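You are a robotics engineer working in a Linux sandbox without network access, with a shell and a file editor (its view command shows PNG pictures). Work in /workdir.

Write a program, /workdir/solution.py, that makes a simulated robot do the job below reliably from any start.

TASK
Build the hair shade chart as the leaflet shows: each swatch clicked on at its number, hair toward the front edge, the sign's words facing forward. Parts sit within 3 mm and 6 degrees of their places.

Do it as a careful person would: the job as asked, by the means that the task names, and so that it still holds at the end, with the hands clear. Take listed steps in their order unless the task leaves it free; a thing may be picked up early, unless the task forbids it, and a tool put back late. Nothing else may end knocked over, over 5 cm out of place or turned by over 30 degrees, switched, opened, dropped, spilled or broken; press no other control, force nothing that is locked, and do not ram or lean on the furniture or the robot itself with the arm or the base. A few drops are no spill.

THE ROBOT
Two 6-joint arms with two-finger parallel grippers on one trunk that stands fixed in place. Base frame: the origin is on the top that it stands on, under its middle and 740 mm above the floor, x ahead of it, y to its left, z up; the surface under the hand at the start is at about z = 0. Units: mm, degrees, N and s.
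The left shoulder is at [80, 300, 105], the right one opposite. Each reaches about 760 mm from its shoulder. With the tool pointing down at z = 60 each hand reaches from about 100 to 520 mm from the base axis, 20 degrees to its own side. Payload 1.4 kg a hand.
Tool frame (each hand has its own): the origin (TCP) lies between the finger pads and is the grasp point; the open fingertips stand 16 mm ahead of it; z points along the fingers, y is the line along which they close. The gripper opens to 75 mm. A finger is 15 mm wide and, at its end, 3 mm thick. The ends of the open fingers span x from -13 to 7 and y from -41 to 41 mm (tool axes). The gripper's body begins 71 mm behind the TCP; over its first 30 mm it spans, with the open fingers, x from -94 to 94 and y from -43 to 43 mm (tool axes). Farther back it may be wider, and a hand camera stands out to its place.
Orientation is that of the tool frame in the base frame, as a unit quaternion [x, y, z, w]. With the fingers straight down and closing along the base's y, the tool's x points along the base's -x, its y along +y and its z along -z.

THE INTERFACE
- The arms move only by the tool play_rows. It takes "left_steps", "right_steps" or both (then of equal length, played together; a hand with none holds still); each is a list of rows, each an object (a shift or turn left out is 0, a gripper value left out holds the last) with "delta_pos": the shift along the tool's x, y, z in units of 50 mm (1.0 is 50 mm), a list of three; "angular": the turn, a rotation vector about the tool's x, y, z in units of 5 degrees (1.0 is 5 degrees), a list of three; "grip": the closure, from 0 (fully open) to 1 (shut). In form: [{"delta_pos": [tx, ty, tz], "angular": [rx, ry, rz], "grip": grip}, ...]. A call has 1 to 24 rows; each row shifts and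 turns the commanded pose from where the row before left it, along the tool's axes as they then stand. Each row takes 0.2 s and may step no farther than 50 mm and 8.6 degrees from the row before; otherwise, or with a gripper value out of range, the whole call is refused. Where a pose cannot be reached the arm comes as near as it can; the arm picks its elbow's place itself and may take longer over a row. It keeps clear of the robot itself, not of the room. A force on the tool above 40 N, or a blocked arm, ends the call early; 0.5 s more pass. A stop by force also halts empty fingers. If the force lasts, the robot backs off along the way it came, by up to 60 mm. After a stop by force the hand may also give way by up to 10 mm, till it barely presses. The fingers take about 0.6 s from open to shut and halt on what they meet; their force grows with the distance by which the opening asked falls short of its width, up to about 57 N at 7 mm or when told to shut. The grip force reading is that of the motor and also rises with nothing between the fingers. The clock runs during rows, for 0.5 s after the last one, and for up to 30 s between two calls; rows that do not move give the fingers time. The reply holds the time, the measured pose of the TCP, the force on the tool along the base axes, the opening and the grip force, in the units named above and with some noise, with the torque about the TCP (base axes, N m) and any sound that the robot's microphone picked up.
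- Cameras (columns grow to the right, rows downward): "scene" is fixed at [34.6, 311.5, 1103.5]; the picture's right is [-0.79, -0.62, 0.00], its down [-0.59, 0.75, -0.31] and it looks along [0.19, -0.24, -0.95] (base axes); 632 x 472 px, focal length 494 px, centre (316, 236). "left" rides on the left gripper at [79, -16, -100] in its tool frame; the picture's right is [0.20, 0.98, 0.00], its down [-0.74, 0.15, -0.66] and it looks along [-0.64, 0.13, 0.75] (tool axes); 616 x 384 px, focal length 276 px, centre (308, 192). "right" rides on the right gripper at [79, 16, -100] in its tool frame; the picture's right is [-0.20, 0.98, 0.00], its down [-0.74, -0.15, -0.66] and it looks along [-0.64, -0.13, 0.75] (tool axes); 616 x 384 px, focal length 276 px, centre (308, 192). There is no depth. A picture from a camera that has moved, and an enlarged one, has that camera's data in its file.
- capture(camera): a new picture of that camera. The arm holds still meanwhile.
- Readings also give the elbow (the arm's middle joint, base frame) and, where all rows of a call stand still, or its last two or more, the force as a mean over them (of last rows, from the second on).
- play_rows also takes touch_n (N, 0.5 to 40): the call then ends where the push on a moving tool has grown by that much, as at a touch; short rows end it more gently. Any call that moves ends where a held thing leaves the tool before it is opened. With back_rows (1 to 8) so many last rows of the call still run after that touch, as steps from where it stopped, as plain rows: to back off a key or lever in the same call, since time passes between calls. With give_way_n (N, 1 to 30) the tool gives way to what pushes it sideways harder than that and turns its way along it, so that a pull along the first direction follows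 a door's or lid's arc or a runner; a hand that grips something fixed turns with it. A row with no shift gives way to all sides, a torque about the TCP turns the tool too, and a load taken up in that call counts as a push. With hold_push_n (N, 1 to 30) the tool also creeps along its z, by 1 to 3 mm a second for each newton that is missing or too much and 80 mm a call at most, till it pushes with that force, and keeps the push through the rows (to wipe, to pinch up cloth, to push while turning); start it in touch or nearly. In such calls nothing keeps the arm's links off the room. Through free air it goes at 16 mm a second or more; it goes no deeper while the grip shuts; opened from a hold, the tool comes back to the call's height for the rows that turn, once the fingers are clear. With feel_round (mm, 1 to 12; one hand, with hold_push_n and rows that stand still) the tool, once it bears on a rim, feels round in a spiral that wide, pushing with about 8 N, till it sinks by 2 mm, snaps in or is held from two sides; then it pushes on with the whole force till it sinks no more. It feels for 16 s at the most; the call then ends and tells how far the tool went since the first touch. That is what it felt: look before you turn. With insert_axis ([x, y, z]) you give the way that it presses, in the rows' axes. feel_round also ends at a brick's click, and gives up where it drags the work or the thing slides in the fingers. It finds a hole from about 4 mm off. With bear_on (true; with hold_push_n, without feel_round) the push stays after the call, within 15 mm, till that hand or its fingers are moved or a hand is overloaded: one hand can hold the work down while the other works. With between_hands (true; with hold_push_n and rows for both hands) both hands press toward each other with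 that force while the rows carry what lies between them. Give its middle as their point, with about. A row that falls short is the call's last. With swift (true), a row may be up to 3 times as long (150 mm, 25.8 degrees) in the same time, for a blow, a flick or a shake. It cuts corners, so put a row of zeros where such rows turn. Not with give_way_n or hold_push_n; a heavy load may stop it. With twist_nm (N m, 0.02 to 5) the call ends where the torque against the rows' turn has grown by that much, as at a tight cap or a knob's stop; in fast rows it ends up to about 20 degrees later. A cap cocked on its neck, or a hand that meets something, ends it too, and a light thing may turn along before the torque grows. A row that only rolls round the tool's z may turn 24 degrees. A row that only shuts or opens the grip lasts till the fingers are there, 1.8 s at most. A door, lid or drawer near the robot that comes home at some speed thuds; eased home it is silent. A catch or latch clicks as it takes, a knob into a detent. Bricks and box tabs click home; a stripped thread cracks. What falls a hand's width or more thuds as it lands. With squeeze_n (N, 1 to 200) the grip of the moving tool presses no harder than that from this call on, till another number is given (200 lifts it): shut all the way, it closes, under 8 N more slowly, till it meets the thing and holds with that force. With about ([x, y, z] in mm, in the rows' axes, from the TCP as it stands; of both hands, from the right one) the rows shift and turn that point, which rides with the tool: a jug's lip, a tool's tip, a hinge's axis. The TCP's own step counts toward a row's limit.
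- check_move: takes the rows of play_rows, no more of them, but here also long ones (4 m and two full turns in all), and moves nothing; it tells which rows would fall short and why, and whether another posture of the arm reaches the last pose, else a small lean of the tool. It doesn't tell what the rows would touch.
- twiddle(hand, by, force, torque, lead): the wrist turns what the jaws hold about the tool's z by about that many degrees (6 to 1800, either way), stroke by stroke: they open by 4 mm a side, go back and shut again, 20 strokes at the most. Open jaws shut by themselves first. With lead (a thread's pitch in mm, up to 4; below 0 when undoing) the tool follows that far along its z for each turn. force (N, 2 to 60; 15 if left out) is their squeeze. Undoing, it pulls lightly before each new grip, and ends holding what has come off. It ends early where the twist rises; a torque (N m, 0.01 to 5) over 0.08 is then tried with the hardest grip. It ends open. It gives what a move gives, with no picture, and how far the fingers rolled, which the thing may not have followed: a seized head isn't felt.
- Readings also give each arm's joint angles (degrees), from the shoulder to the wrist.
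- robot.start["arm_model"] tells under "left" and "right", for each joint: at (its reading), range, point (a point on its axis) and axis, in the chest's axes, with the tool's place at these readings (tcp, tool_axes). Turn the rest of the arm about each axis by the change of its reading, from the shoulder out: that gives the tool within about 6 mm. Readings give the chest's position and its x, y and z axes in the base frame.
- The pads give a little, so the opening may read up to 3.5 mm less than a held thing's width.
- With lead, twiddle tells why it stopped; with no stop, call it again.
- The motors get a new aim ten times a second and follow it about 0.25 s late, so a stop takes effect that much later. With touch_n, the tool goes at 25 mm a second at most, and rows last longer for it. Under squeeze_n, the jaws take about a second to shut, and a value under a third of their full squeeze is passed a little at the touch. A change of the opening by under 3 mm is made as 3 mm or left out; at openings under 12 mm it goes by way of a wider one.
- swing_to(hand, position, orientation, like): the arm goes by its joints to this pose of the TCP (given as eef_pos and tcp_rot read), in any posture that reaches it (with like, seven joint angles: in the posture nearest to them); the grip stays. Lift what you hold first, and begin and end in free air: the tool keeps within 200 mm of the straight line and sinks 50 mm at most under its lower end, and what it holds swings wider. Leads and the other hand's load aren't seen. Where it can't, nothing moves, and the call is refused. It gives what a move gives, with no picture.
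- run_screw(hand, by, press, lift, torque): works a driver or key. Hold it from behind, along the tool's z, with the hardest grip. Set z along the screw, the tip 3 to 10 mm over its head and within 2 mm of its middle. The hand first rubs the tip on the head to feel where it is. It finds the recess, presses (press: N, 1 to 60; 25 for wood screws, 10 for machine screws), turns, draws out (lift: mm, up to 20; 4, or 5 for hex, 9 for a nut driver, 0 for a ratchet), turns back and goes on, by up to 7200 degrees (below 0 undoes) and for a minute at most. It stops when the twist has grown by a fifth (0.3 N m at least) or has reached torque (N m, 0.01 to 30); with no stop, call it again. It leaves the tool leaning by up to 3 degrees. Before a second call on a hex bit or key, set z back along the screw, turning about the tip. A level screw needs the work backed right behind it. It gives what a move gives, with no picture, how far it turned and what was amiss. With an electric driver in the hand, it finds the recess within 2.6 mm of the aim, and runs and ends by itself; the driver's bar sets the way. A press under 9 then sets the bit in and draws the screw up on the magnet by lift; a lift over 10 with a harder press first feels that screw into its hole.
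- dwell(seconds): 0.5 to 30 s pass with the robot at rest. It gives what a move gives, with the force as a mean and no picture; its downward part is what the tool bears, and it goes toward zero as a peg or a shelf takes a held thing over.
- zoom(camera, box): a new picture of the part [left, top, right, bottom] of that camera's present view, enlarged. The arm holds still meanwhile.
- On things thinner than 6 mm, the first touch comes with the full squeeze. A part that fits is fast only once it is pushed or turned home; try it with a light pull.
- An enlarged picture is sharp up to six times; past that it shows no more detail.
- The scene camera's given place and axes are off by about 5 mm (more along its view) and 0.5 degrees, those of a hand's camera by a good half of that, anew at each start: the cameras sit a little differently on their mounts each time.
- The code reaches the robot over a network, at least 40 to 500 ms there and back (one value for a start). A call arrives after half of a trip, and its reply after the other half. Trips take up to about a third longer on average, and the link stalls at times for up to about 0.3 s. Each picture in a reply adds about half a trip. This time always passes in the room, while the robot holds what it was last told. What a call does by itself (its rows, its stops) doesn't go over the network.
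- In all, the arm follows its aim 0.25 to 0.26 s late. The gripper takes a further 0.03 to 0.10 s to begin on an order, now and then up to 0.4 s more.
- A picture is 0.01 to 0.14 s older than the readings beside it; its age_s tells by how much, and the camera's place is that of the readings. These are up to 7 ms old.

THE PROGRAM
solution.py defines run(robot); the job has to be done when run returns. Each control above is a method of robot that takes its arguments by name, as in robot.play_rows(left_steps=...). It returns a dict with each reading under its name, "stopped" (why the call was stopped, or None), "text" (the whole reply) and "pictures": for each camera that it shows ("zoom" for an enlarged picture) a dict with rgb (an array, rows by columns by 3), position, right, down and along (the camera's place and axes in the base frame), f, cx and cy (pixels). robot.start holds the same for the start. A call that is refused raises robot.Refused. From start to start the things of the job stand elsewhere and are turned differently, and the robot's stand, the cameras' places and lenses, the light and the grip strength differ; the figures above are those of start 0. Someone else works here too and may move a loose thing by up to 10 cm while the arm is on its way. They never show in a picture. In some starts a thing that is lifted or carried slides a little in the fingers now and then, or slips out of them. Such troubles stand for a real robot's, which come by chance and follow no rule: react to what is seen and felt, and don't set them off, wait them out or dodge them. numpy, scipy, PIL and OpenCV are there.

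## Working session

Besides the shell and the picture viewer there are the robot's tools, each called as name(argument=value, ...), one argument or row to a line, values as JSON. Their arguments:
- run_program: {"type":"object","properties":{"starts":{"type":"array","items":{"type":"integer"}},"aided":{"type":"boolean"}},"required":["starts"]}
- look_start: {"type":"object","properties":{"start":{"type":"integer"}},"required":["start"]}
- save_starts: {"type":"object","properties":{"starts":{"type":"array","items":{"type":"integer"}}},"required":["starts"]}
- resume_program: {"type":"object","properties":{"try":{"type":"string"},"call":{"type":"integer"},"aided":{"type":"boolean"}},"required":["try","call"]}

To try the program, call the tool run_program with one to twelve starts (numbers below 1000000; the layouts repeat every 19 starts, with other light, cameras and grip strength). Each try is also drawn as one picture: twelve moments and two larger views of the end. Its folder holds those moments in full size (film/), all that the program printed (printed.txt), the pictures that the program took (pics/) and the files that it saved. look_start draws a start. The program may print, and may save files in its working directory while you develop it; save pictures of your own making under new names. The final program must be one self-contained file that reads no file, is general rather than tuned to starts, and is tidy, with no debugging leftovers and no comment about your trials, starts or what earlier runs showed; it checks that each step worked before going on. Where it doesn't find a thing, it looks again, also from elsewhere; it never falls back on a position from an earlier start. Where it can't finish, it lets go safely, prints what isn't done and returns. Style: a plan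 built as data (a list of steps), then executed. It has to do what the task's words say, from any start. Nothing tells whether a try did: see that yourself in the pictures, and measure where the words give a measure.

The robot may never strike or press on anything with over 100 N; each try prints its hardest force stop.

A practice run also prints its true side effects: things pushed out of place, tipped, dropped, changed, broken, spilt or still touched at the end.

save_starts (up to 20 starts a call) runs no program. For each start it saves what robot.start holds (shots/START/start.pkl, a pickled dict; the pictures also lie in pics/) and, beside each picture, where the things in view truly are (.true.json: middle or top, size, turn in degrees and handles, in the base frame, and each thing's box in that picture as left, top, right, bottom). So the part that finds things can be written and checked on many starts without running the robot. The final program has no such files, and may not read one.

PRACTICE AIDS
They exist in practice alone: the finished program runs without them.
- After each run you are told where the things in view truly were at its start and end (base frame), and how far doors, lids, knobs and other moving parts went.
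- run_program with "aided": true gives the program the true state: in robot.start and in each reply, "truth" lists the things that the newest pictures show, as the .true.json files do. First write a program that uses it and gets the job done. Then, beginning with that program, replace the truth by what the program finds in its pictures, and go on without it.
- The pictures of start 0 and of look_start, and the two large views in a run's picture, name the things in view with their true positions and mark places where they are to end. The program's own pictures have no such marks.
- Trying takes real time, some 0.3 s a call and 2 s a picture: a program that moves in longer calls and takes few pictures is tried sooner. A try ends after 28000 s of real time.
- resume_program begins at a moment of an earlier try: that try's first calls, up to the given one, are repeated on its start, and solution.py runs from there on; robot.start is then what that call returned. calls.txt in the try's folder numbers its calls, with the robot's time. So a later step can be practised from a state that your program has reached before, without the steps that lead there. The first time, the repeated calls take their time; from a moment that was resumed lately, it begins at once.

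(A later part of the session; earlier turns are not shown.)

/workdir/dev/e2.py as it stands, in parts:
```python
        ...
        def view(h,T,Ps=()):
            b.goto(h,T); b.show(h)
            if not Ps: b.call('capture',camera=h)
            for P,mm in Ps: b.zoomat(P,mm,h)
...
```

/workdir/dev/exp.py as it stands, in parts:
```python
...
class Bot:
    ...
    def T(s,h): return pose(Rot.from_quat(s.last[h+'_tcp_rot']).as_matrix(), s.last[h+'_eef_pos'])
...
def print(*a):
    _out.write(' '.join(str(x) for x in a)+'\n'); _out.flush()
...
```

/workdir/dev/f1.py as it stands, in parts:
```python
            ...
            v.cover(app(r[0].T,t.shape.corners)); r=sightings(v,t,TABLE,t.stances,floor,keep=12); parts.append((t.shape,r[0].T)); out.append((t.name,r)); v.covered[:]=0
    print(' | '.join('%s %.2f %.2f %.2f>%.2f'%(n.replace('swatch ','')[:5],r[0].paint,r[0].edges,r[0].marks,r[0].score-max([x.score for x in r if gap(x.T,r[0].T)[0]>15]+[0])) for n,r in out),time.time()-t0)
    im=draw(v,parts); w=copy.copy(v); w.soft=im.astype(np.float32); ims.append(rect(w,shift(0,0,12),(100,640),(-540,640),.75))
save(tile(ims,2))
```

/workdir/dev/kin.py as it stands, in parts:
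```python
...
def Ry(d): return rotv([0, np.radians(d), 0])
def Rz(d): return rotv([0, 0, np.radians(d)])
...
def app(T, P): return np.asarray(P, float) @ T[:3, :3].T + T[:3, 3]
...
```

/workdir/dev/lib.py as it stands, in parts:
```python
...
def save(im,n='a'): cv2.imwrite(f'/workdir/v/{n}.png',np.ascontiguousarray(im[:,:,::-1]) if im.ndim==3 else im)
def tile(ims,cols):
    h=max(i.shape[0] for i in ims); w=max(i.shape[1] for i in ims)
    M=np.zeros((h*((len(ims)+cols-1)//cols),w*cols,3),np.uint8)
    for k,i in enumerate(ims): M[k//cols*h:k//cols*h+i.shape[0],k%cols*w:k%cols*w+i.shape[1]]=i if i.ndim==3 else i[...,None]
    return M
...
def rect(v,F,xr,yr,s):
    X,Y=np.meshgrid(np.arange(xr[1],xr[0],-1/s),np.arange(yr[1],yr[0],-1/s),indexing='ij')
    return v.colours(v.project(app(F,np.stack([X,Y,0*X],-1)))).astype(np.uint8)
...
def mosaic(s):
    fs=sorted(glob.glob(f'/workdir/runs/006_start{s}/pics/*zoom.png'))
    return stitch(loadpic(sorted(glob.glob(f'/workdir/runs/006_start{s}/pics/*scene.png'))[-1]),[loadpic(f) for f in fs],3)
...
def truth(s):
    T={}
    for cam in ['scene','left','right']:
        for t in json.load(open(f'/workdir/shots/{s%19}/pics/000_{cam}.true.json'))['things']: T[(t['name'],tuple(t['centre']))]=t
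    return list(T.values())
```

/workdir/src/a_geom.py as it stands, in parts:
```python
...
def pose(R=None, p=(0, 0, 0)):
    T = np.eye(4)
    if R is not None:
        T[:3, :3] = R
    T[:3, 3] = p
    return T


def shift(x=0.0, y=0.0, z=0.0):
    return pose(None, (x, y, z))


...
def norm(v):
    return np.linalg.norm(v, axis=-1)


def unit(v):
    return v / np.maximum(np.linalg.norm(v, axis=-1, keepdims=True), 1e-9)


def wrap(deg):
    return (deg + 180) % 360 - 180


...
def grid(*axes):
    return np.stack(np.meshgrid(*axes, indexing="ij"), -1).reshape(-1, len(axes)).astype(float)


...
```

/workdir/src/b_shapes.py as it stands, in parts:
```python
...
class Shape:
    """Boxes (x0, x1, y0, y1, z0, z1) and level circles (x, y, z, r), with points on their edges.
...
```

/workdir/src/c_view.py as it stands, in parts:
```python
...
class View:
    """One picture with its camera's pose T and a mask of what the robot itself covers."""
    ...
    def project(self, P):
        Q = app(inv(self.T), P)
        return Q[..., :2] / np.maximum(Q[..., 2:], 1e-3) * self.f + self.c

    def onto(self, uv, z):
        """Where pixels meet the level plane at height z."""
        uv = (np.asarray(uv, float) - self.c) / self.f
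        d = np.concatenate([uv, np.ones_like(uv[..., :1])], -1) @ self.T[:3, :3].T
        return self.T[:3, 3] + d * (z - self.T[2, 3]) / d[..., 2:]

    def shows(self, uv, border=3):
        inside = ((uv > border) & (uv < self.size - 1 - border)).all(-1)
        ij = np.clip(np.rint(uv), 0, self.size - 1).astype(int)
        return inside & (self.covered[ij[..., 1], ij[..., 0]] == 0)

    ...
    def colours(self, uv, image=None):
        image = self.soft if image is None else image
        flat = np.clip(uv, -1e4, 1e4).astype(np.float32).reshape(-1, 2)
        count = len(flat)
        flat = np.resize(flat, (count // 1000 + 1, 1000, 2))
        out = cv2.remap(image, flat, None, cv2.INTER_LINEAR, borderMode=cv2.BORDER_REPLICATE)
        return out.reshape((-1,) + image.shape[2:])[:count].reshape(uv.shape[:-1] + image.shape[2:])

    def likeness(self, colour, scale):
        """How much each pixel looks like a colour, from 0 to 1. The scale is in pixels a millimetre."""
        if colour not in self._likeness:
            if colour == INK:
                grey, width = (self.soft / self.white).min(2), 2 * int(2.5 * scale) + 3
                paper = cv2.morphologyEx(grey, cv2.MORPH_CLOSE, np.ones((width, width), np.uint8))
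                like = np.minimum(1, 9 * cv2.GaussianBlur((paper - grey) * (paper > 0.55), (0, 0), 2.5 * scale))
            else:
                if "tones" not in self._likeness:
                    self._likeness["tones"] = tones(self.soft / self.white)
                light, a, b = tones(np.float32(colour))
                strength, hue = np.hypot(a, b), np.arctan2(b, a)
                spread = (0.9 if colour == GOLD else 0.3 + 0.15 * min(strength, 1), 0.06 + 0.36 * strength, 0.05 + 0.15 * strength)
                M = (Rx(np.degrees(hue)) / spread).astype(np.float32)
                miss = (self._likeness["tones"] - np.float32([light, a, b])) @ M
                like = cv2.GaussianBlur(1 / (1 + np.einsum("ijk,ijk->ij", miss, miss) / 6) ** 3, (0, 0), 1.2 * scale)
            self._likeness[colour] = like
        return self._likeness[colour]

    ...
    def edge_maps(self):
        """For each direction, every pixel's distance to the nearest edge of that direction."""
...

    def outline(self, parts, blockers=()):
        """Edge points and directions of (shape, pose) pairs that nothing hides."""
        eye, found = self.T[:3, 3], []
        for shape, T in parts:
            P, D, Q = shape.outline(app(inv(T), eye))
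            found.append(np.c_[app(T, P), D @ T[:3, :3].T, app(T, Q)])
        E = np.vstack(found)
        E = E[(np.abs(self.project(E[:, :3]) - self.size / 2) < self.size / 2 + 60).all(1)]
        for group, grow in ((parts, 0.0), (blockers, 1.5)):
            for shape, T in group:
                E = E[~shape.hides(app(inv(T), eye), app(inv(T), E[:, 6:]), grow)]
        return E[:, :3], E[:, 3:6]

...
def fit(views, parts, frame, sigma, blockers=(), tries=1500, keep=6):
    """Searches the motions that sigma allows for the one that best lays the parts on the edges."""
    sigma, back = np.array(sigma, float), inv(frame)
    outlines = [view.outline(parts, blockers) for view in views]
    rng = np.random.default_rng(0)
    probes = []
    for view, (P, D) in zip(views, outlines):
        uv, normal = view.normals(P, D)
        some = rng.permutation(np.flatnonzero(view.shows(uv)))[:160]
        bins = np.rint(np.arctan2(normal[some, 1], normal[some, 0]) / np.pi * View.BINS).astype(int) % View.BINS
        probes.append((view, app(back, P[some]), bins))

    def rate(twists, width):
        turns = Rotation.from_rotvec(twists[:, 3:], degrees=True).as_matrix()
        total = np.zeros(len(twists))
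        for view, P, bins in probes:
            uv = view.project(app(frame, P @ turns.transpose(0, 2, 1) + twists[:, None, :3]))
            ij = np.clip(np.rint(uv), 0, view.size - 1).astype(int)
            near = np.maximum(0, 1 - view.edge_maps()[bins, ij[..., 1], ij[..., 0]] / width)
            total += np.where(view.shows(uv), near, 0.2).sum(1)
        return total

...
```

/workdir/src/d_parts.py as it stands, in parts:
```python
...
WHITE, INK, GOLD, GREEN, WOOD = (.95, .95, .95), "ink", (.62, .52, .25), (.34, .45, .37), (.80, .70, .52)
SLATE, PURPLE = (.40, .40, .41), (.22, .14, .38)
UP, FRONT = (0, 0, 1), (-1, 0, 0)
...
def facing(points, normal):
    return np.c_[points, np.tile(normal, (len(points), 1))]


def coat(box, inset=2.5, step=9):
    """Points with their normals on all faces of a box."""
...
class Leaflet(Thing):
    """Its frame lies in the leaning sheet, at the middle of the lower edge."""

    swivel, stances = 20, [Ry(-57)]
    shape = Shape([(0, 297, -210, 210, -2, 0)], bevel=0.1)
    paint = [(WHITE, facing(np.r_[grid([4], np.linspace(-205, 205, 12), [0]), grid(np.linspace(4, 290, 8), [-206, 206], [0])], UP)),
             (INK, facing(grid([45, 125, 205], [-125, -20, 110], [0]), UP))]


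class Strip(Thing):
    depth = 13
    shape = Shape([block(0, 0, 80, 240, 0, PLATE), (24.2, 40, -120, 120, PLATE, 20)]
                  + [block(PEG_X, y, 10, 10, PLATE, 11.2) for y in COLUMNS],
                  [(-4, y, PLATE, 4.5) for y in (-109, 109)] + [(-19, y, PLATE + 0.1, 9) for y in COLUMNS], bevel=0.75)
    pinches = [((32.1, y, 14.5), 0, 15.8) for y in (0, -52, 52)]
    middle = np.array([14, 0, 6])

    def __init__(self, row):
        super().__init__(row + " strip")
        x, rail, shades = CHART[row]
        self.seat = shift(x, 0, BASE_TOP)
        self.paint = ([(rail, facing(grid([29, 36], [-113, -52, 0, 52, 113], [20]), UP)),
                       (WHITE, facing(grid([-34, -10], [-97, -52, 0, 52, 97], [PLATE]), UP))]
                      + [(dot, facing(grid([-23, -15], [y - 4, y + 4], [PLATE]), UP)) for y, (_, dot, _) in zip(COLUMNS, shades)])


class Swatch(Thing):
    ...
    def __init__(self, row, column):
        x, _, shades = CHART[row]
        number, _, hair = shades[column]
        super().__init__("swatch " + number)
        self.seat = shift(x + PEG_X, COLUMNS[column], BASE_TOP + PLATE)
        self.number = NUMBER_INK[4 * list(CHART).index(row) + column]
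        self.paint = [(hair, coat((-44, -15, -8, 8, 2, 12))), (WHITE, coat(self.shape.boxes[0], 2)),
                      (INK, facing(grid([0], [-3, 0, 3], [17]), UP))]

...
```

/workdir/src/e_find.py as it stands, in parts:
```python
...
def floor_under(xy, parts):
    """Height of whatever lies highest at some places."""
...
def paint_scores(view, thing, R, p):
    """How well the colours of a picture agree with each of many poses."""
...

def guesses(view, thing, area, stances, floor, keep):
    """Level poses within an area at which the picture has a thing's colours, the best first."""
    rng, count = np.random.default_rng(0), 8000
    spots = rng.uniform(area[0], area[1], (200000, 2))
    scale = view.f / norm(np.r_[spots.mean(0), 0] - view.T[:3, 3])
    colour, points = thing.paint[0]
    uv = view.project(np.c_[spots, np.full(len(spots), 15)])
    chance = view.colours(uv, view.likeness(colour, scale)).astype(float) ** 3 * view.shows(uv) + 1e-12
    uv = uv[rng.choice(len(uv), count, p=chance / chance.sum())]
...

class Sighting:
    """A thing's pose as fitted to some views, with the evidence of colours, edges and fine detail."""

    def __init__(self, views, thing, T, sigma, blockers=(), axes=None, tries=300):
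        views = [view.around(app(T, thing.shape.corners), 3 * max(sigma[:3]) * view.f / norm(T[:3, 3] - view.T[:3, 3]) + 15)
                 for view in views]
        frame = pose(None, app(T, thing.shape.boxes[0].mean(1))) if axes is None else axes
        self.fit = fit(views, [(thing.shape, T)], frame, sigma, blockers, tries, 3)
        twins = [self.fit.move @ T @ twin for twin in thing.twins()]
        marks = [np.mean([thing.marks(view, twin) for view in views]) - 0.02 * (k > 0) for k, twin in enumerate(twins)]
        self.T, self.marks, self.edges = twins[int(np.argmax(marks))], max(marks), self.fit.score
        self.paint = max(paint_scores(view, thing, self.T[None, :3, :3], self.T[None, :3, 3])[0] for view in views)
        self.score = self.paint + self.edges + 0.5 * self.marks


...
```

View /workdir/v/a.png

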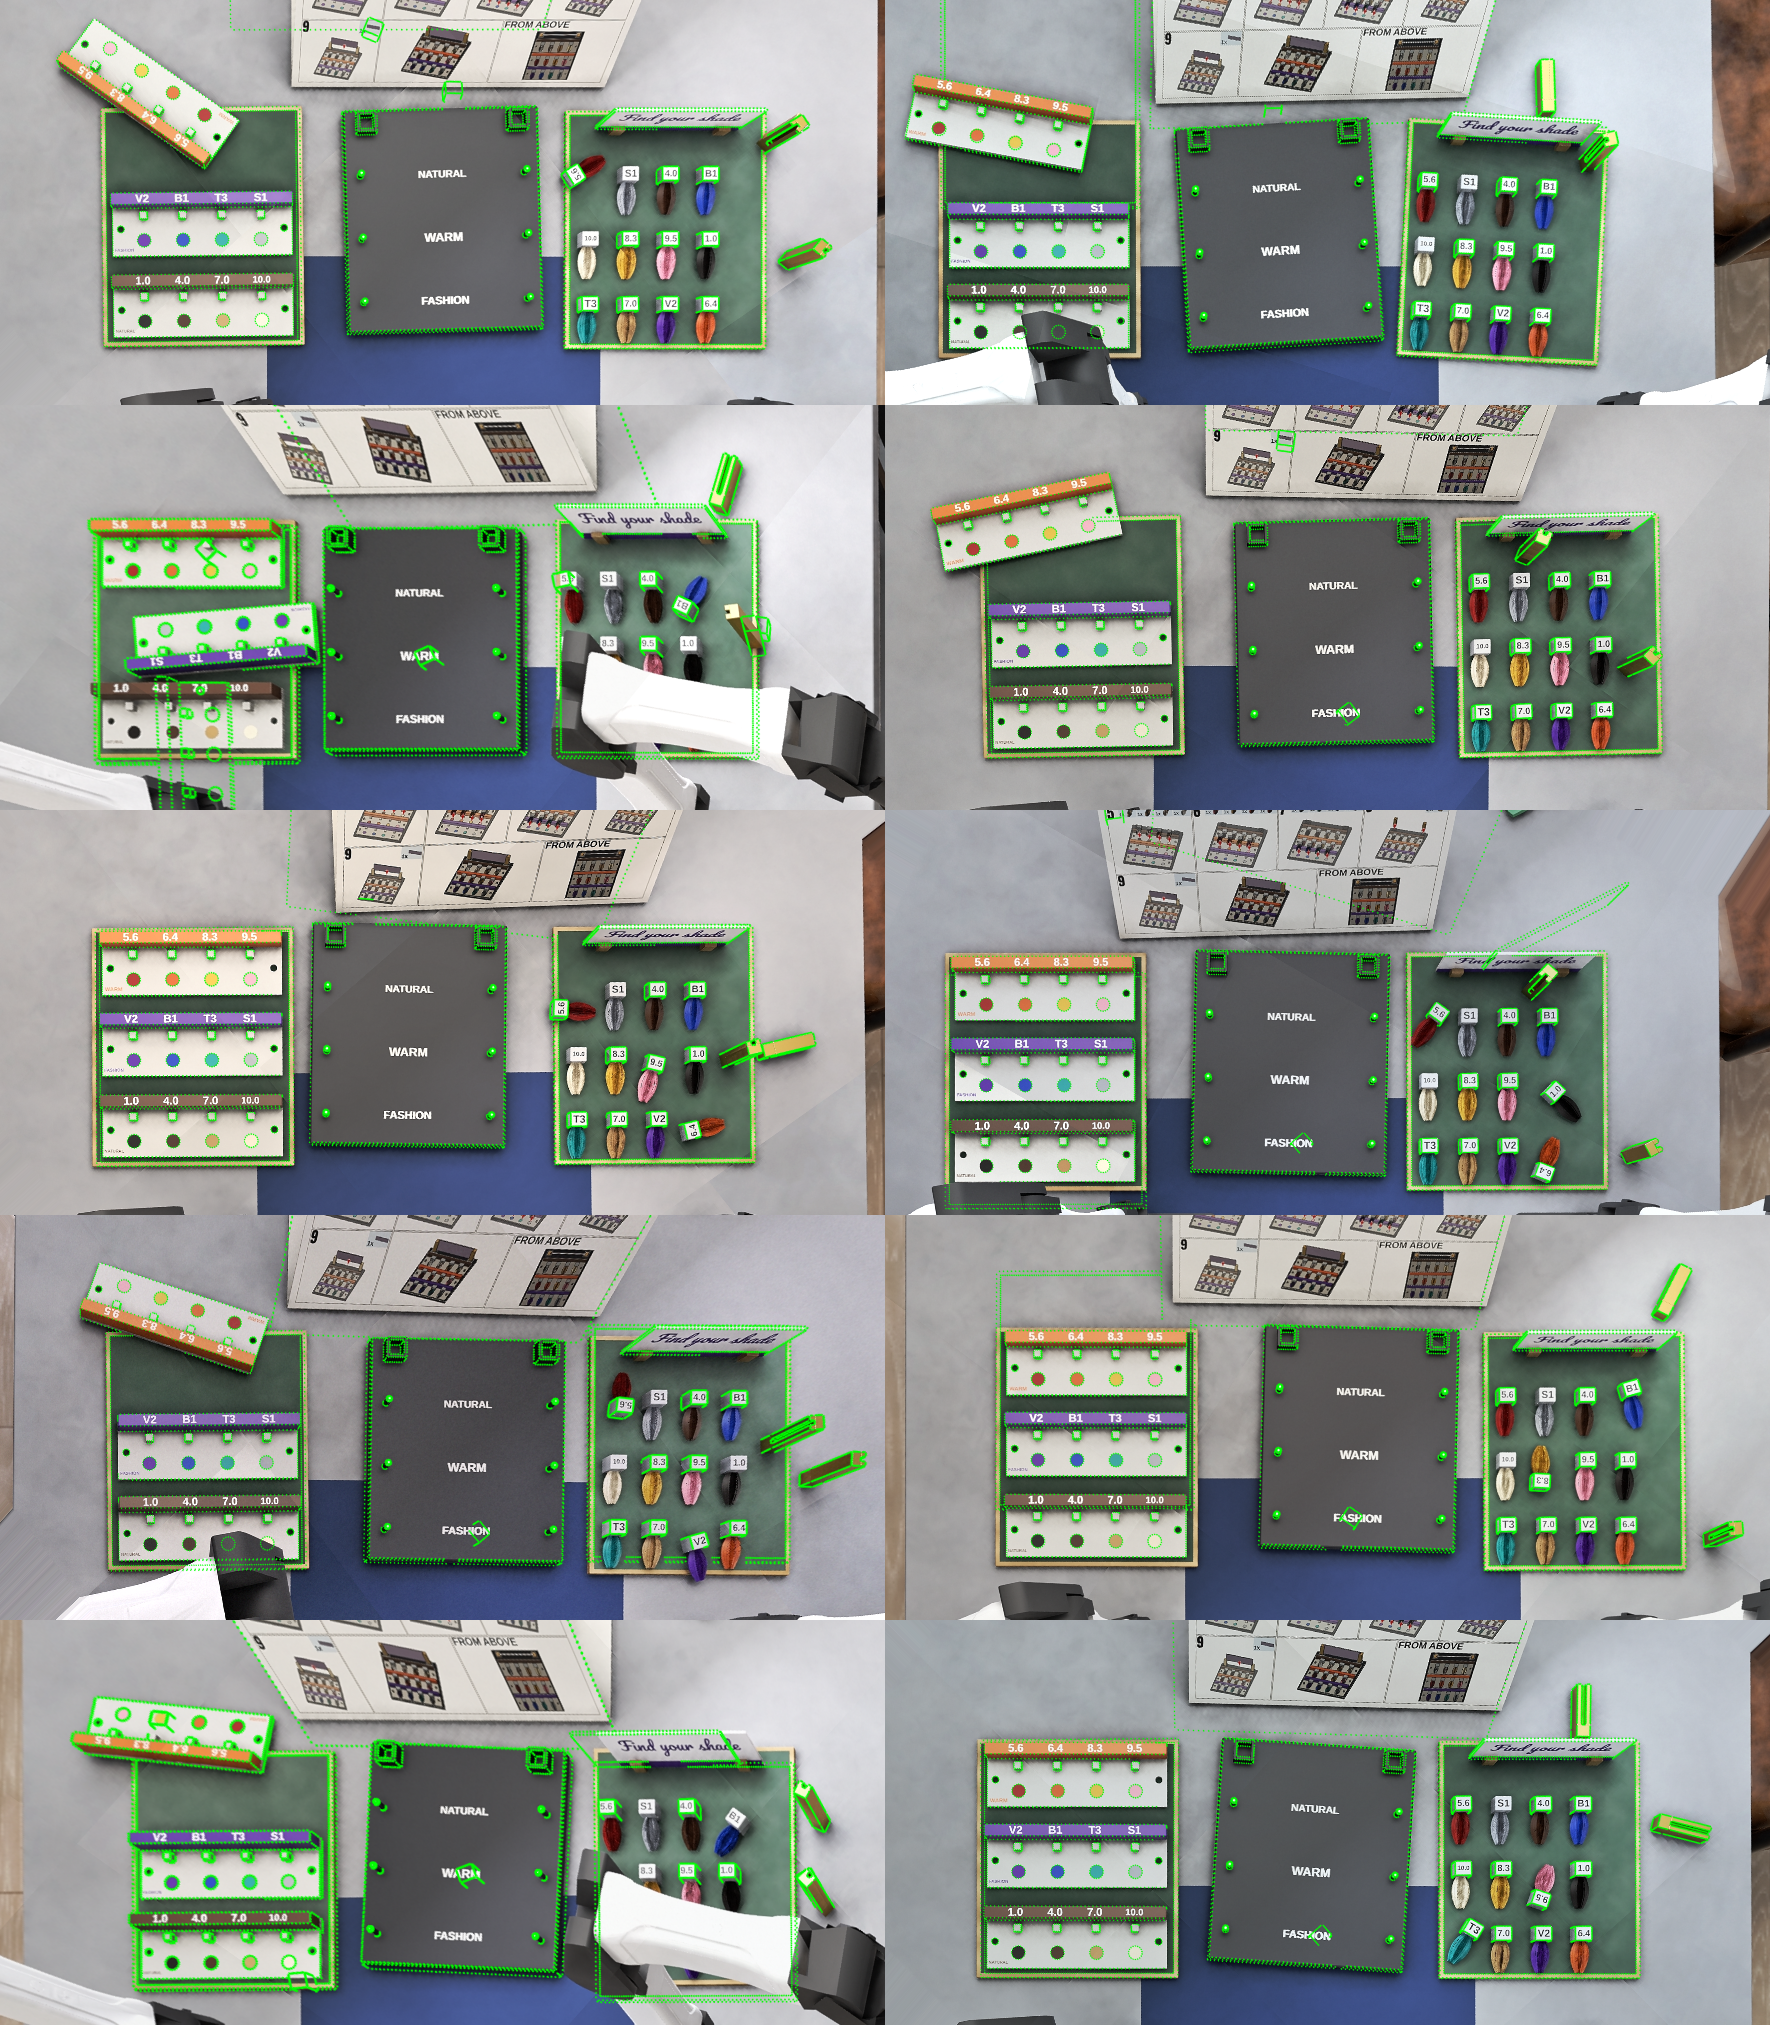

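```bash
cd /workdir/dev; cat > a.py <<'E'
from lib import *
C=pickle.load(open('camT.pkl','rb'))
for s in (7,9,2): print([t for t in truth(s) if 'leaf' in t['name']])
v=View(mosaic(7)); v.T=C[7]
from scipy.optimize import least_squares
uv=np.array([[519,668],[841,289],[216,424]])
def mk(x): return pose(Rz(x[2])@Ry(-x[3]),[x[0],x[1],x[6]])
def res(x): return np.r_[(v.project(app(mk(x),[[0,x[4],0],[0,-x[4],0],[x[5],x[4],0]]))-uv).ravel(),(x[6]-2)]
x=least_squares(res,[530,50,0,57,210,297,0]).x; print(x)
save(rect(v,mk(x),(-20,320),(-230,230),2))
E
python a.py
```

```text
[]
[]
[]
[522.8  -23.53   1.3   36.64 207.18 273.9    2.  ]
```

View /workdir/v/a.png

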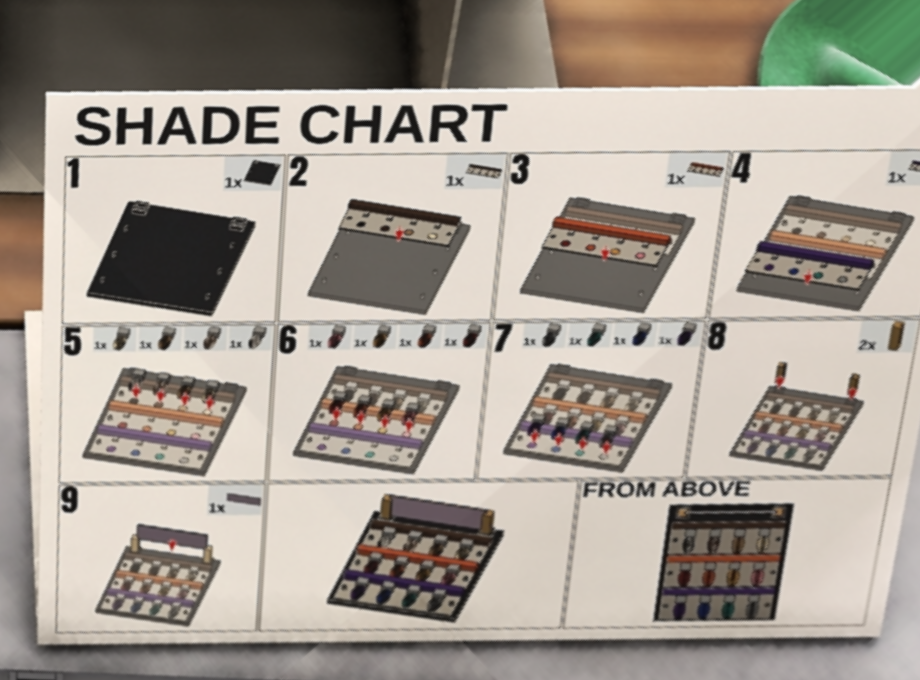

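```bash
cd /workdir/dev; cat > a.py <<'E'
from lib import *
C=pickle.load(open('camT.pkl','rb'))
v=View(mosaic(7)); v.T=C[7]
from scipy.optimize import least_squares
uv=np.array([[519,668],[841,289],[216,424],[655,0],[607,0]])
def mk(x): return pose(Rz(x[2])@Ry(-x[3]),[x[0],x[1],x[6]])
def res(x): return np.r_[(v.project(app(mk(x),[[0,x[4],0],[0,-x[4],0],[x[5],x[4],0],[x[7],-x[4],0],[x[5],x[8],0]]))-uv).ravel(),(x[6]-5)]
r=least_squares(res,[530,50,0,57,210,297,0,280,-200]); x=r.x; print(x,r.fun)
S=Shape([(0,x[5],-x[4],x[4],-2,0)],bevel=.1); T=mk(x); f=fit([v],[(S,T)],T,[2,2,.1,.1,1,.2]); print(f.twist,f.score)
save(rect(v,f.move@T,(-20,320),(-230,230),2))
E
python a.py
```

```text
[ 521.58  -21.86    1.81   59.49  208.24  301.16    5.    277.83 -178.19] [-0.43  3.87 -1.33 -1.75  0.98 -2.63 -0.36  0.23  0.74  0.69  0.  ]
[-0.29  5.25 -0.01  0.03 -0.13  0.02] 0.6796212009953462
```

View /workdir/v/a.png

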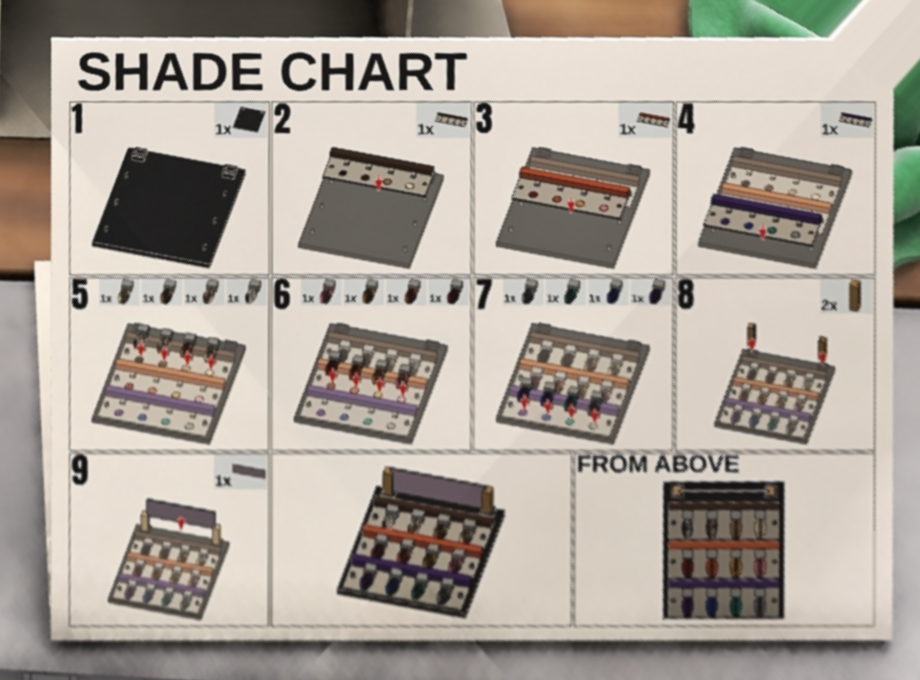

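```bash
cd /workdir; cat > dev/ed.py <<'E'
def sub(f,*pairs):
    p='/workdir/'+(f if '/' in f else 'src/'+f+'.py'); s=open(p).read()
    for a,b in zip(pairs[::2],pairs[1::2]):
        if isinstance(a,tuple):
            assert s.count(a[0])==1,(s.count(a[0]),a[0]); i=s.index(a[0]); j=s.index(a[1],i) if a[1] else len(s); s=s[:i]+b+s[j:]
        else:
            assert s.count(a)==1,(s.count(a),a); s=s.replace(a,b)
    open(p,'w').write(s)
E
cd dev; python - <<'E'
from ed import sub
sub('d_parts',('    swivel, stances = 20','class Strip'),'''    swivel, stances = 20, [Ry(-60)]
    shape = Shape([(0, 300, -210, 210, -1, 0)], soft=[(0, 300, -205, 205, -9, -1)], bevel=0.1,
                  lines=[(grid([x], [-201, 201], [0]), UP) for x in (94, 182, 269)])
    paint = [(SOOT, facing(grid([25, 45, 65], [10, 40, -110, -140], [0]), UP)),
             (SLATE, facing(grid([125, 215], [151, 50, -50, -151], [0]), UP)),
             (WHITE, facing(grid([15, 50, 85, 110, 140, 195, 230], [-192, 92, 110, 192], [0]), UP))]


''','SLATE, PURPLE = (.40, .40, .41), (.22, .14, .38)','SLATE, SOOT, PURPLE = (.40, .40, .41), (.30, .27, .27), (.22, .14, .38)')
sub('c_view','''                like = np.minimum(1, 9 * cv2.GaussianBlur((paper - grey) * (paper > 0.55), (0, 0), 2.5 * scale))
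''','''                broad = cv2.morphologyEx(paper, cv2.MORPH_OPEN, np.ones((2 * width, 2 * width), np.uint8)) > 0.55
                broad &= cv2.blur(grey, (2 * width, 2 * width)) > 0.7 * paper
                like = np.minimum(1, 9 * cv2.GaussianBlur((paper - grey) * broad, (0, 0), 2.5 * scale))
''','''    def outline(self, parts, blockers=()):''','''    def edge_gaps(self, uv, normal):
        """How far each pixel is from an edge that runs across its normal."""
        bins = np.rint(np.arctan2(normal[..., 1], normal[..., 0]) / np.pi * self.BINS).astype(int) % self.BINS
        ij = np.clip(np.rint(uv), 0, self.size - 1).astype(int)
        return self.edge_maps()[bins, ij[..., 1], ij[..., 0]]

    def outline(self, parts, blockers=()):''',
'''        bins = np.rint(np.arctan2(normal[some, 1], normal[some, 0]) / np.pi * View.BINS).astype(int) % View.BINS
        probes.append((view, app(back, P[some]), bins))''','''        probes.append((view, app(back, P[some]), normal[some]))''',
'for view, P, bins in probes','for view, P, normal in probes',
'''            ij = np.clip(np.rint(uv), 0, view.size - 1).astype(int)
            near = np.maximum(0, 1 - view.edge_maps()[bins, ij[..., 1], ij[..., 0]] / width)
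            total += np.where(view.shows(uv), near, 0.2).sum(1)''','''            total += np.where(view.shows(uv), np.maximum(0, 1 - view.edge_gaps(uv, normal) / width), 0.2).sum(1)''')
sub('e_find',('def guesses','class Sighting'),'''def edge_scores(view, shape, R, p, slack):
    """How near to edges of the picture a shape's own come in each of many poses. The slack is in millimetres."""
    P, D, N1, N2, _ = np.split(np.random.default_rng(0).permutation(shape.edges)[:70], [3, 6, 9, 12], axis=1)
    uv, ahead = (view.project(Q @ R.transpose(0, 2, 1) + p[:, None]) for Q in (P, P + D))
    toward = (unit(view.T[:3, 3] - p)[:, None] @ R)[:, 0]
    width = 1.5 + slack * view.f / norm(view.T[:3, 3] - p)[:, None]
    near = np.maximum(0, 1 - view.edge_gaps(uv, (ahead - uv)[..., ::-1] * [-1, 1]) / width)
    weight = np.maximum(toward @ N1.T, toward @ N2.T) > 0
    return (np.where(view.shows(uv), near, 0.15) * weight).sum(1) / (weight.sum(1) + 1)


def guesses(view, thing, area, stances, floor, keep):
    """Level poses within an area at which the picture has a thing's colours and edges, the best first."""
    rng = np.random.default_rng(0)
    stances = np.array(stances)
    lifts = -(thing.shape.corners @ stances.transpose(0, 2, 1))[:, :, 2].min(1)
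    centre = thing.shape.boxes[0].mean(1)
    reach = norm(thing.shape.hi - thing.shape.lo) / 2
    stride = 2 + 0.08 * reach

    def poses(X):
        stance = X[:, 3].astype(int)
        R = Rotation.from_rotvec(np.outer(X[:, 2], UP), degrees=True).as_matrix() @ stances[stance]
        return R, np.c_[X[:, :2] - (R @ centre)[:, :2], lifts[stance] + floor_under(X[:, :2], floor)]

    def best_apart(X, scores, limit):
        X, kept = X[np.argsort(-scores)], []
        while len(X) and len(kept) < limit:
            kept.append(X[0])
            X = X[(norm(X[:, :2] - X[0, :2]) > 1.5 * stride) | (np.abs(wrap(X[:, 2] - X[0, 2])) > 20) | (X[:, 3] != X[0, 3])]
        return np.array(kept)

    def proposals(colour, points, count):
        chance = view.colours(spots, view.likeness(colour, scale)).astype(float) ** 3 * view.shows(spots) + 1e-12
        uv = spots[rng.choice(len(spots), count, p=chance / chance.sum())]
        X = np.c_[view.onto(uv, 15)[:, :2], rng.uniform(-1, 1, count) * thing.swivel, rng.integers(len(stances), size=count)]
        R, p = poses(X)
        point = (R @ points[rng.integers(len(points), size=count), :3, None])[:, :, 0] + p
        X[:, :2] = np.clip(X[:, :2] + (view.onto(uv, point[:, 2:]) - point)[:, :2], *area)
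        return X

    spots = view.project(np.c_[rng.uniform(*area, (100000, 2)), np.full(100000, 15)])
    scale = view.f / norm(np.r_[area.mean(0), 0] - view.T[:3, 3])
    X = np.vstack([proposals(colour, points, 8000 // len(thing.paint[:2])) for colour, points in thing.paint[:2]])
    scores = paint_scores(view, thing, *poses(X))
    for spread, parents in ((1, 16), (0.6, 12), (0.4, 6), (0.25, 3), (0.12, 2)):
        X = best_apart(X, scores, parents * keep)
        noise = rng.normal(size=(len(X), 40, 4)) * (stride, stride, np.degrees(stride / reach), 0)
        X = np.vstack([X, (X[:, None] + spread * noise).reshape(-1, 4)])
        R, p = poses(X)
        scores = paint_scores(view, thing, R, p) + edge_scores(view, thing.shape, R, p, 0.6 * spread * stride)
    return [pose(R, p) for R, p in zip(*poses(best_apart(X, scores, keep)))]


''')
sub('d_parts','''[(hair, coat((-44, -15, -8, 8, 2, 12))), (WHITE, coat(self.shape.boxes[0], 2)),
                      (INK, facing(grid([0], [-3, 0, 3], [17]), UP))]''','''[(hair, coat((-44, -15, -8, 8, 2, 12))), (INK, facing(grid([0], [-3, 0, 3], [17]), UP)),
                      (WHITE, coat(self.shape.boxes[0], 2))]''')
sub('dev/f1.py',"for n,r in out),","for n,r in out if r[0].score<1.45 or n in('post','leaf')),","(-540,640),.75","(-540,640),.6")
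E
python f1.py
```

```text
0 [ 0.65 -0.72 -2.95 -0.38 -0.22  0.  ] 0.5905523396980157 [232.49 230.74 230.96]
tray 0.63 0.61 0.00>0.47 | tray 0.61 0.73 0.00>0.42 | leaf 0.33 0.74 0.00>0.28 | 1.0 0.48 0.51 -0.10>0.18 | 4.0 0.45 0.61 -0.08>0.04 | 10.0 0.76 0.45 0.22>0.59 | 6.4 0.54 0.52 -0.17>0.03 | B1 0.48 0.47 -0.23>0.03 | S1 0.54 0.43 -0.52>0.03 | post 0.67 0.69 0.68>0.23 | post 0.60 0.90 0.35>0.71 25.949175119400024
1 [ 2.94 -1.11 -6.79 -0.37 -0.53 -0.05] 0.6648535681908627 [219.64 227.34 233.47]
tray 0.47 0.40 0.00>0.16 | tray 0.66 0.67 0.00>0.39 | leaf 0.30 0.81 0.00>0.28 | natur 0.44 0.57 0.00>0.34 | 10.0 0.73 0.55 0.23>1.40 | S1 0.50 0.35 -0.24>0.00 | post 0.53 0.73 0.68>0.34 | post 0.48 0.78 0.00>0.25 23.52597951889038
2 [-0.41 -0.53  0.7  -0.03  0.02 -0.  ] 0.5924158517872607 [232.22 230.4  230.4 ]
base 0.77 0.59 0.00>0.33 | tray 0.48 0.63 0.00>0.32 | tray 0.32 0.50 0.00>0.17 | leaf 0.32 0.72 0.00>0.22 | natur 0.40 0.19 0.00>0.00 | 1.0 0.44 0.52 -0.10>0.01 | 7.0 0.54 0.55 -0.21>0.08 | 10.0 0.75 0.42 -0.14>0.07 | 6.4 0.53 0.54 -0.19>0.34 | 8.3 0.55 0.34 -0.14>0.19 | V2 0.47 0.40 -0.21>0.03 | T3 0.50 0.70 0.13>0.54 | S1 0.59 0.42 -0.24>0.06 | post 0.48 0.36 0.33>0.17 | post 0.44 0.78 0.33>0.42 22.72408628463745
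6 [-0.91  0.8   3.89 -0.    0.64 -0.08] 0.6290371219585126 [210.04 208.65 208.09]
tray 0.49 0.63 0.00>0.43 | tray 0.54 0.62 0.00>0.18 | leaf 0.30 0.79 0.00>0.32 | 10.0 0.71 0.55 -0.00>0.33 | post 0.61 0.79 0.35>0.36 | post 0.49 0.76 0.35>0.45 22.494017124176025
7 [ 0.79 -0.48 -3.16 -0.17 -0.36  0.05] 0.6333424622425112 [225.28 219.3  217.02]
tray 0.48 0.67 0.00>0.39 | tray 0.65 0.73 0.00>0.39 | leaf 0.30 0.80 0.00>0.33 | 1.0 0.50 0.53 -0.16>0.01 | 4.0 0.46 0.66 -0.31>0.10 | 10.0 0.71 0.47 0.20>0.45 | B1 0.53 0.54 -0.35>0.10 | S1 0.45 0.46 -0.19>0.22 | post 0.64 0.72 0.33>0.11 | post 0.72 0.65 0.00>0.07 25.96120285987854
9 [ 0.63 -0.11 -2.56 -0.18 -0.41 -0.02] 0.6884059528613999 [216.88 219.71 228.07]
tray 0.47 0.70 0.00>0.14 | leaf 0.31 0.79 0.00>0.23 | natur 0.71 0.74 0.00>0.84 | 10.0 0.73 0.60 0.06>0.23 | S1 0.73 0.42 -0.22>0.14 | sign 0.58 0.69 0.33>0.40 | post 0.67 0.83 0.33>0.04 | post 0.48 0.72 0.70>0.72 26.92020893096924
12 [ 0.05 -0.03 -0.07 -0.01  0.01 -0.  ] 0.6003135479912447 [214.58 210.31 215.7 ]
base 0.81 0.60 0.00>0.37 | tray 0.51 0.46 0.00>0.20 | tray 0.63 0.73 0.00>0.41 | leaf 0.31 0.81 0.00>0.31 | natur 0.55 0.65 0.00>0.58 | 1.0 0.48 0.56 -0.16>0.42 | 4.0 0.52 0.61 -0.09>1.08 | 7.0 0.55 0.40 -0.37>0.09 | 10.0 0.62 0.41 -0.04>0.02 | 5.6 0.46 0.68 -0.10>0.11 | 6.4 0.55 0.68 -0.18>0.06 | 8.3 0.59 0.50 -0.07>0.04 | 9.5 0.54 0.37 -0.48>0.03 | B1 0.53 0.42 0.17>0.20 | S1 0.52 0.46 -0.36>0.13 | post 0.57 0.85 0.68>0.34 | post 0.63 0.62 0.33>0.20 20.051799774169922
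14 [ 2.63 -1.88 -8.88 -0.43 -0.63  0.06] 0.6270416542704694 [212.89 210.88 209.6 ]
base 0.87 0.53 0.00>0.37 | tray 0.51 0.60 0.00>0.43 | tray 0.65 0.72 0.00>0.44 | leaf 0.33 0.77 0.00>0.22 | 4.0 0.50 0.62 -0.22>0.40 | 10.0 0.74 0.58 0.07>1.36 | B1 0.47 0.58 0.01>0.18 | S1 0.63 0.48 -0.10>1.06 | post 0.65 0.80 0.68>0.85 | post 0.56 0.84 0.00>0.35 26.15003728866577
16 [-0.81 -0.97  1.35 -0.05  0.06  0.01] 0.6103972035345309 [220.89 219.1  220.29]
base 0.82 0.61 0.00>0.37 | tray 0.56 0.71 0.00>0.38 | tray 0.31 0.47 0.00>0.16 | leaf 0.33 0.71 0.00>0.22 | natur 0.72 0.68 0.00>0.74 | 1.0 0.46 0.57 -0.14>0.29 | 7.0 0.53 0.56 -0.02>0.26 | 10.0 0.72 0.46 -0.28>1.04 | 6.4 0.53 0.54 -0.09>0.43 | 8.3 0.42 0.58 -0.18>0.04 | V2 0.47 0.31 0.00>0.02 | T3 0.52 0.37 -0.25>0.21 | S1 0.71 0.34 -0.24>0.06 | post 0.45 0.70 0.33>0.12 | post 0.42 0.77 0.33>0.27 23.894196033477783
17 [ 0.41 -0.3  -1.77 -0.15 -0.14  0.01] 0.6537754408549602 [203.72 210.23 214.45]
tray 0.48 0.64 0.00>0.26 | tray 0.66 0.75 0.00>0.43 | leaf 0.32 0.84 0.00>0.21 | 10.0 0.73 0.57 0.22>1.41 | S1 0.62 0.46 -0.24>0.96 | post 0.74 0.80 0.33>0.32 | post 0.48 0.75 0.33>0.41 26.66134238243103
```

View /workdir/v/a.png

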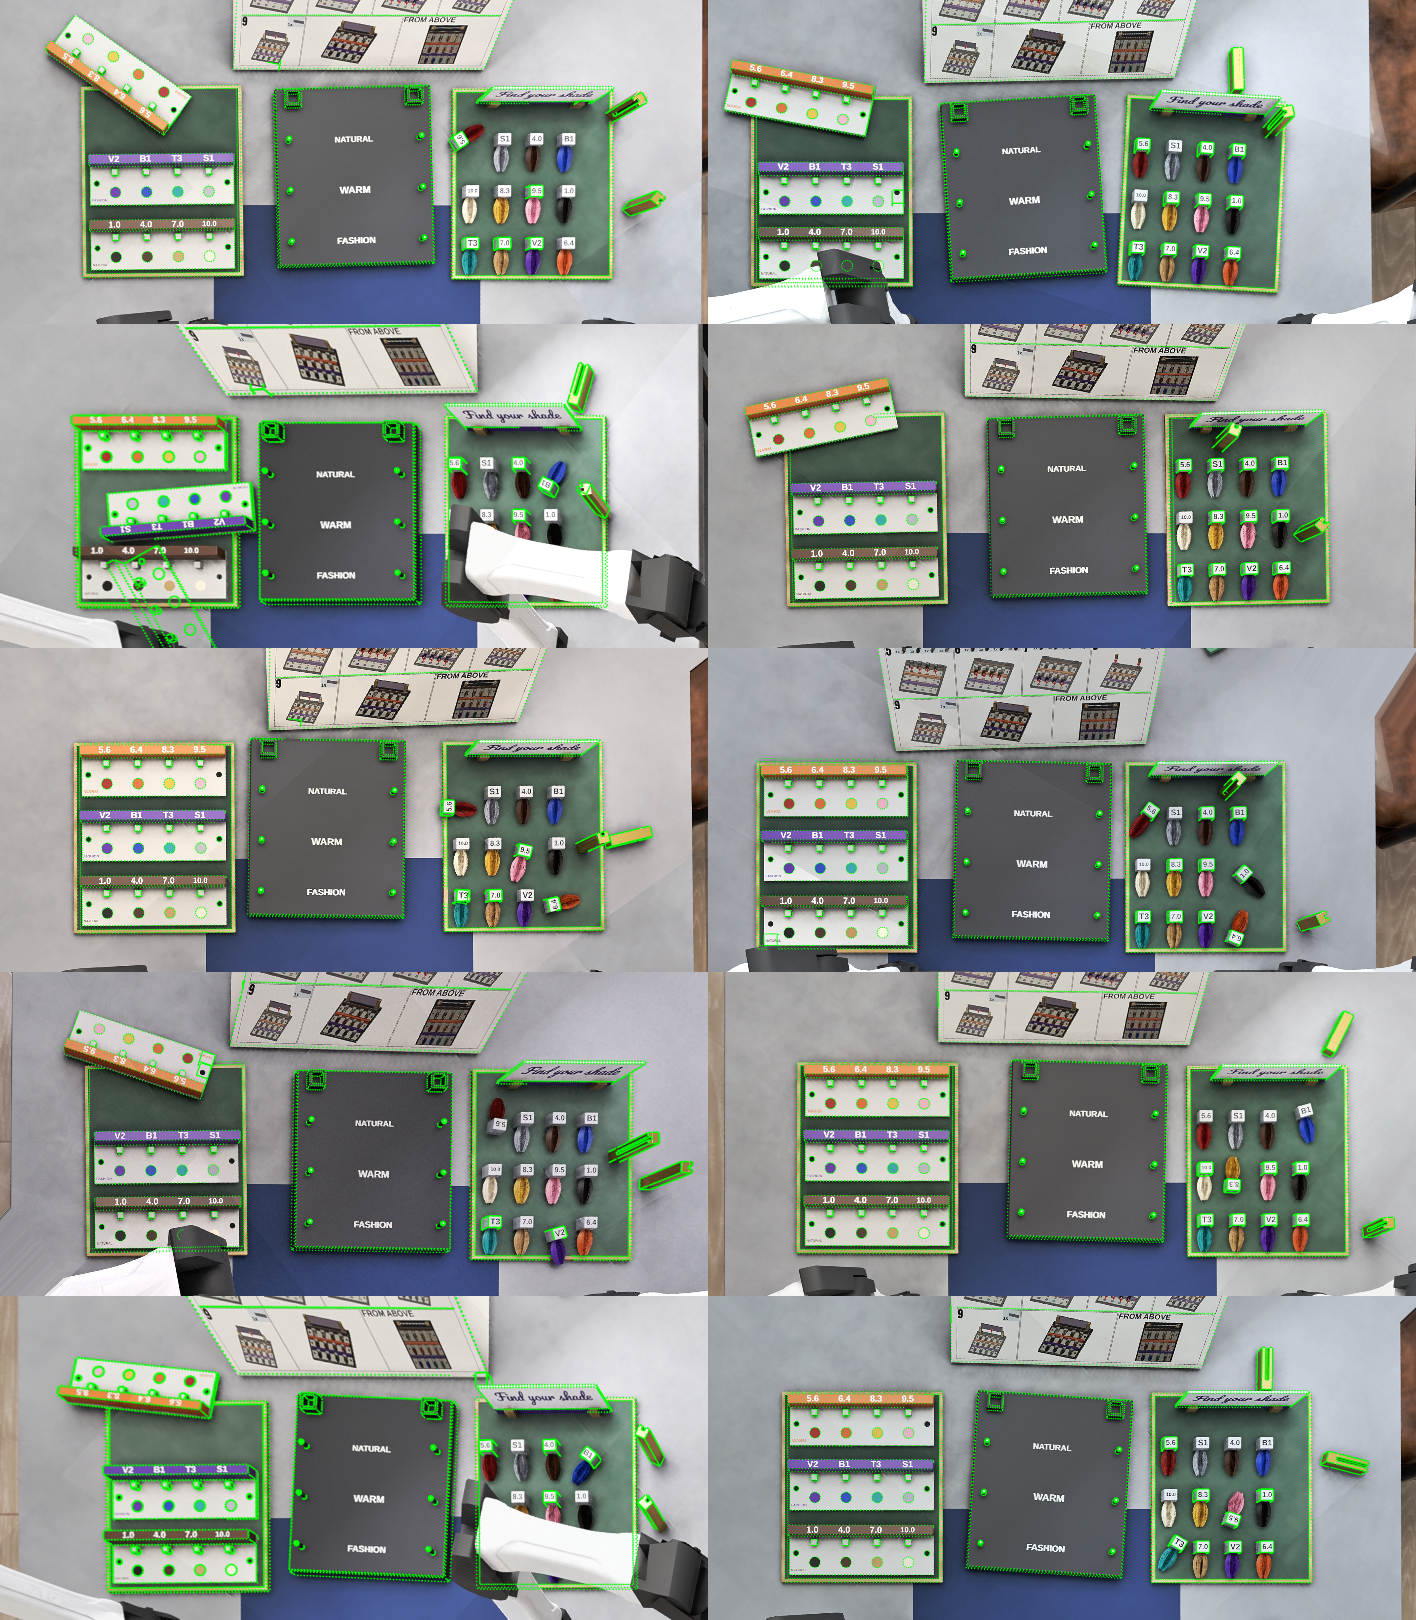

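```bash
cd /workdir/dev; cat > a.py <<'E'
from lib import *
C=pickle.load(open('camT.pkl','rb')); ims=[]
for s in (12,2):
    v=View(mosaic(s)); v.T=C[s]; sc=v.f/norm(v.T[:3,3]-[350,0,0])
    for c in (INK,WHITE,CHART['natural'][2][3][2],CHART['fashion'][2][3][2],CHART['natural'][1]):
        w=copy.copy(v); w.soft=np.dstack([v.likeness(c,sc)*255]*3); ims.append(rect(w,shift(0,0,12),(130,560),(-450,560),.7))
save(tile([ims[i//2+5*(i%2)] for i in range(10)],2))
E
python a.py
```

```text
(no output)
```

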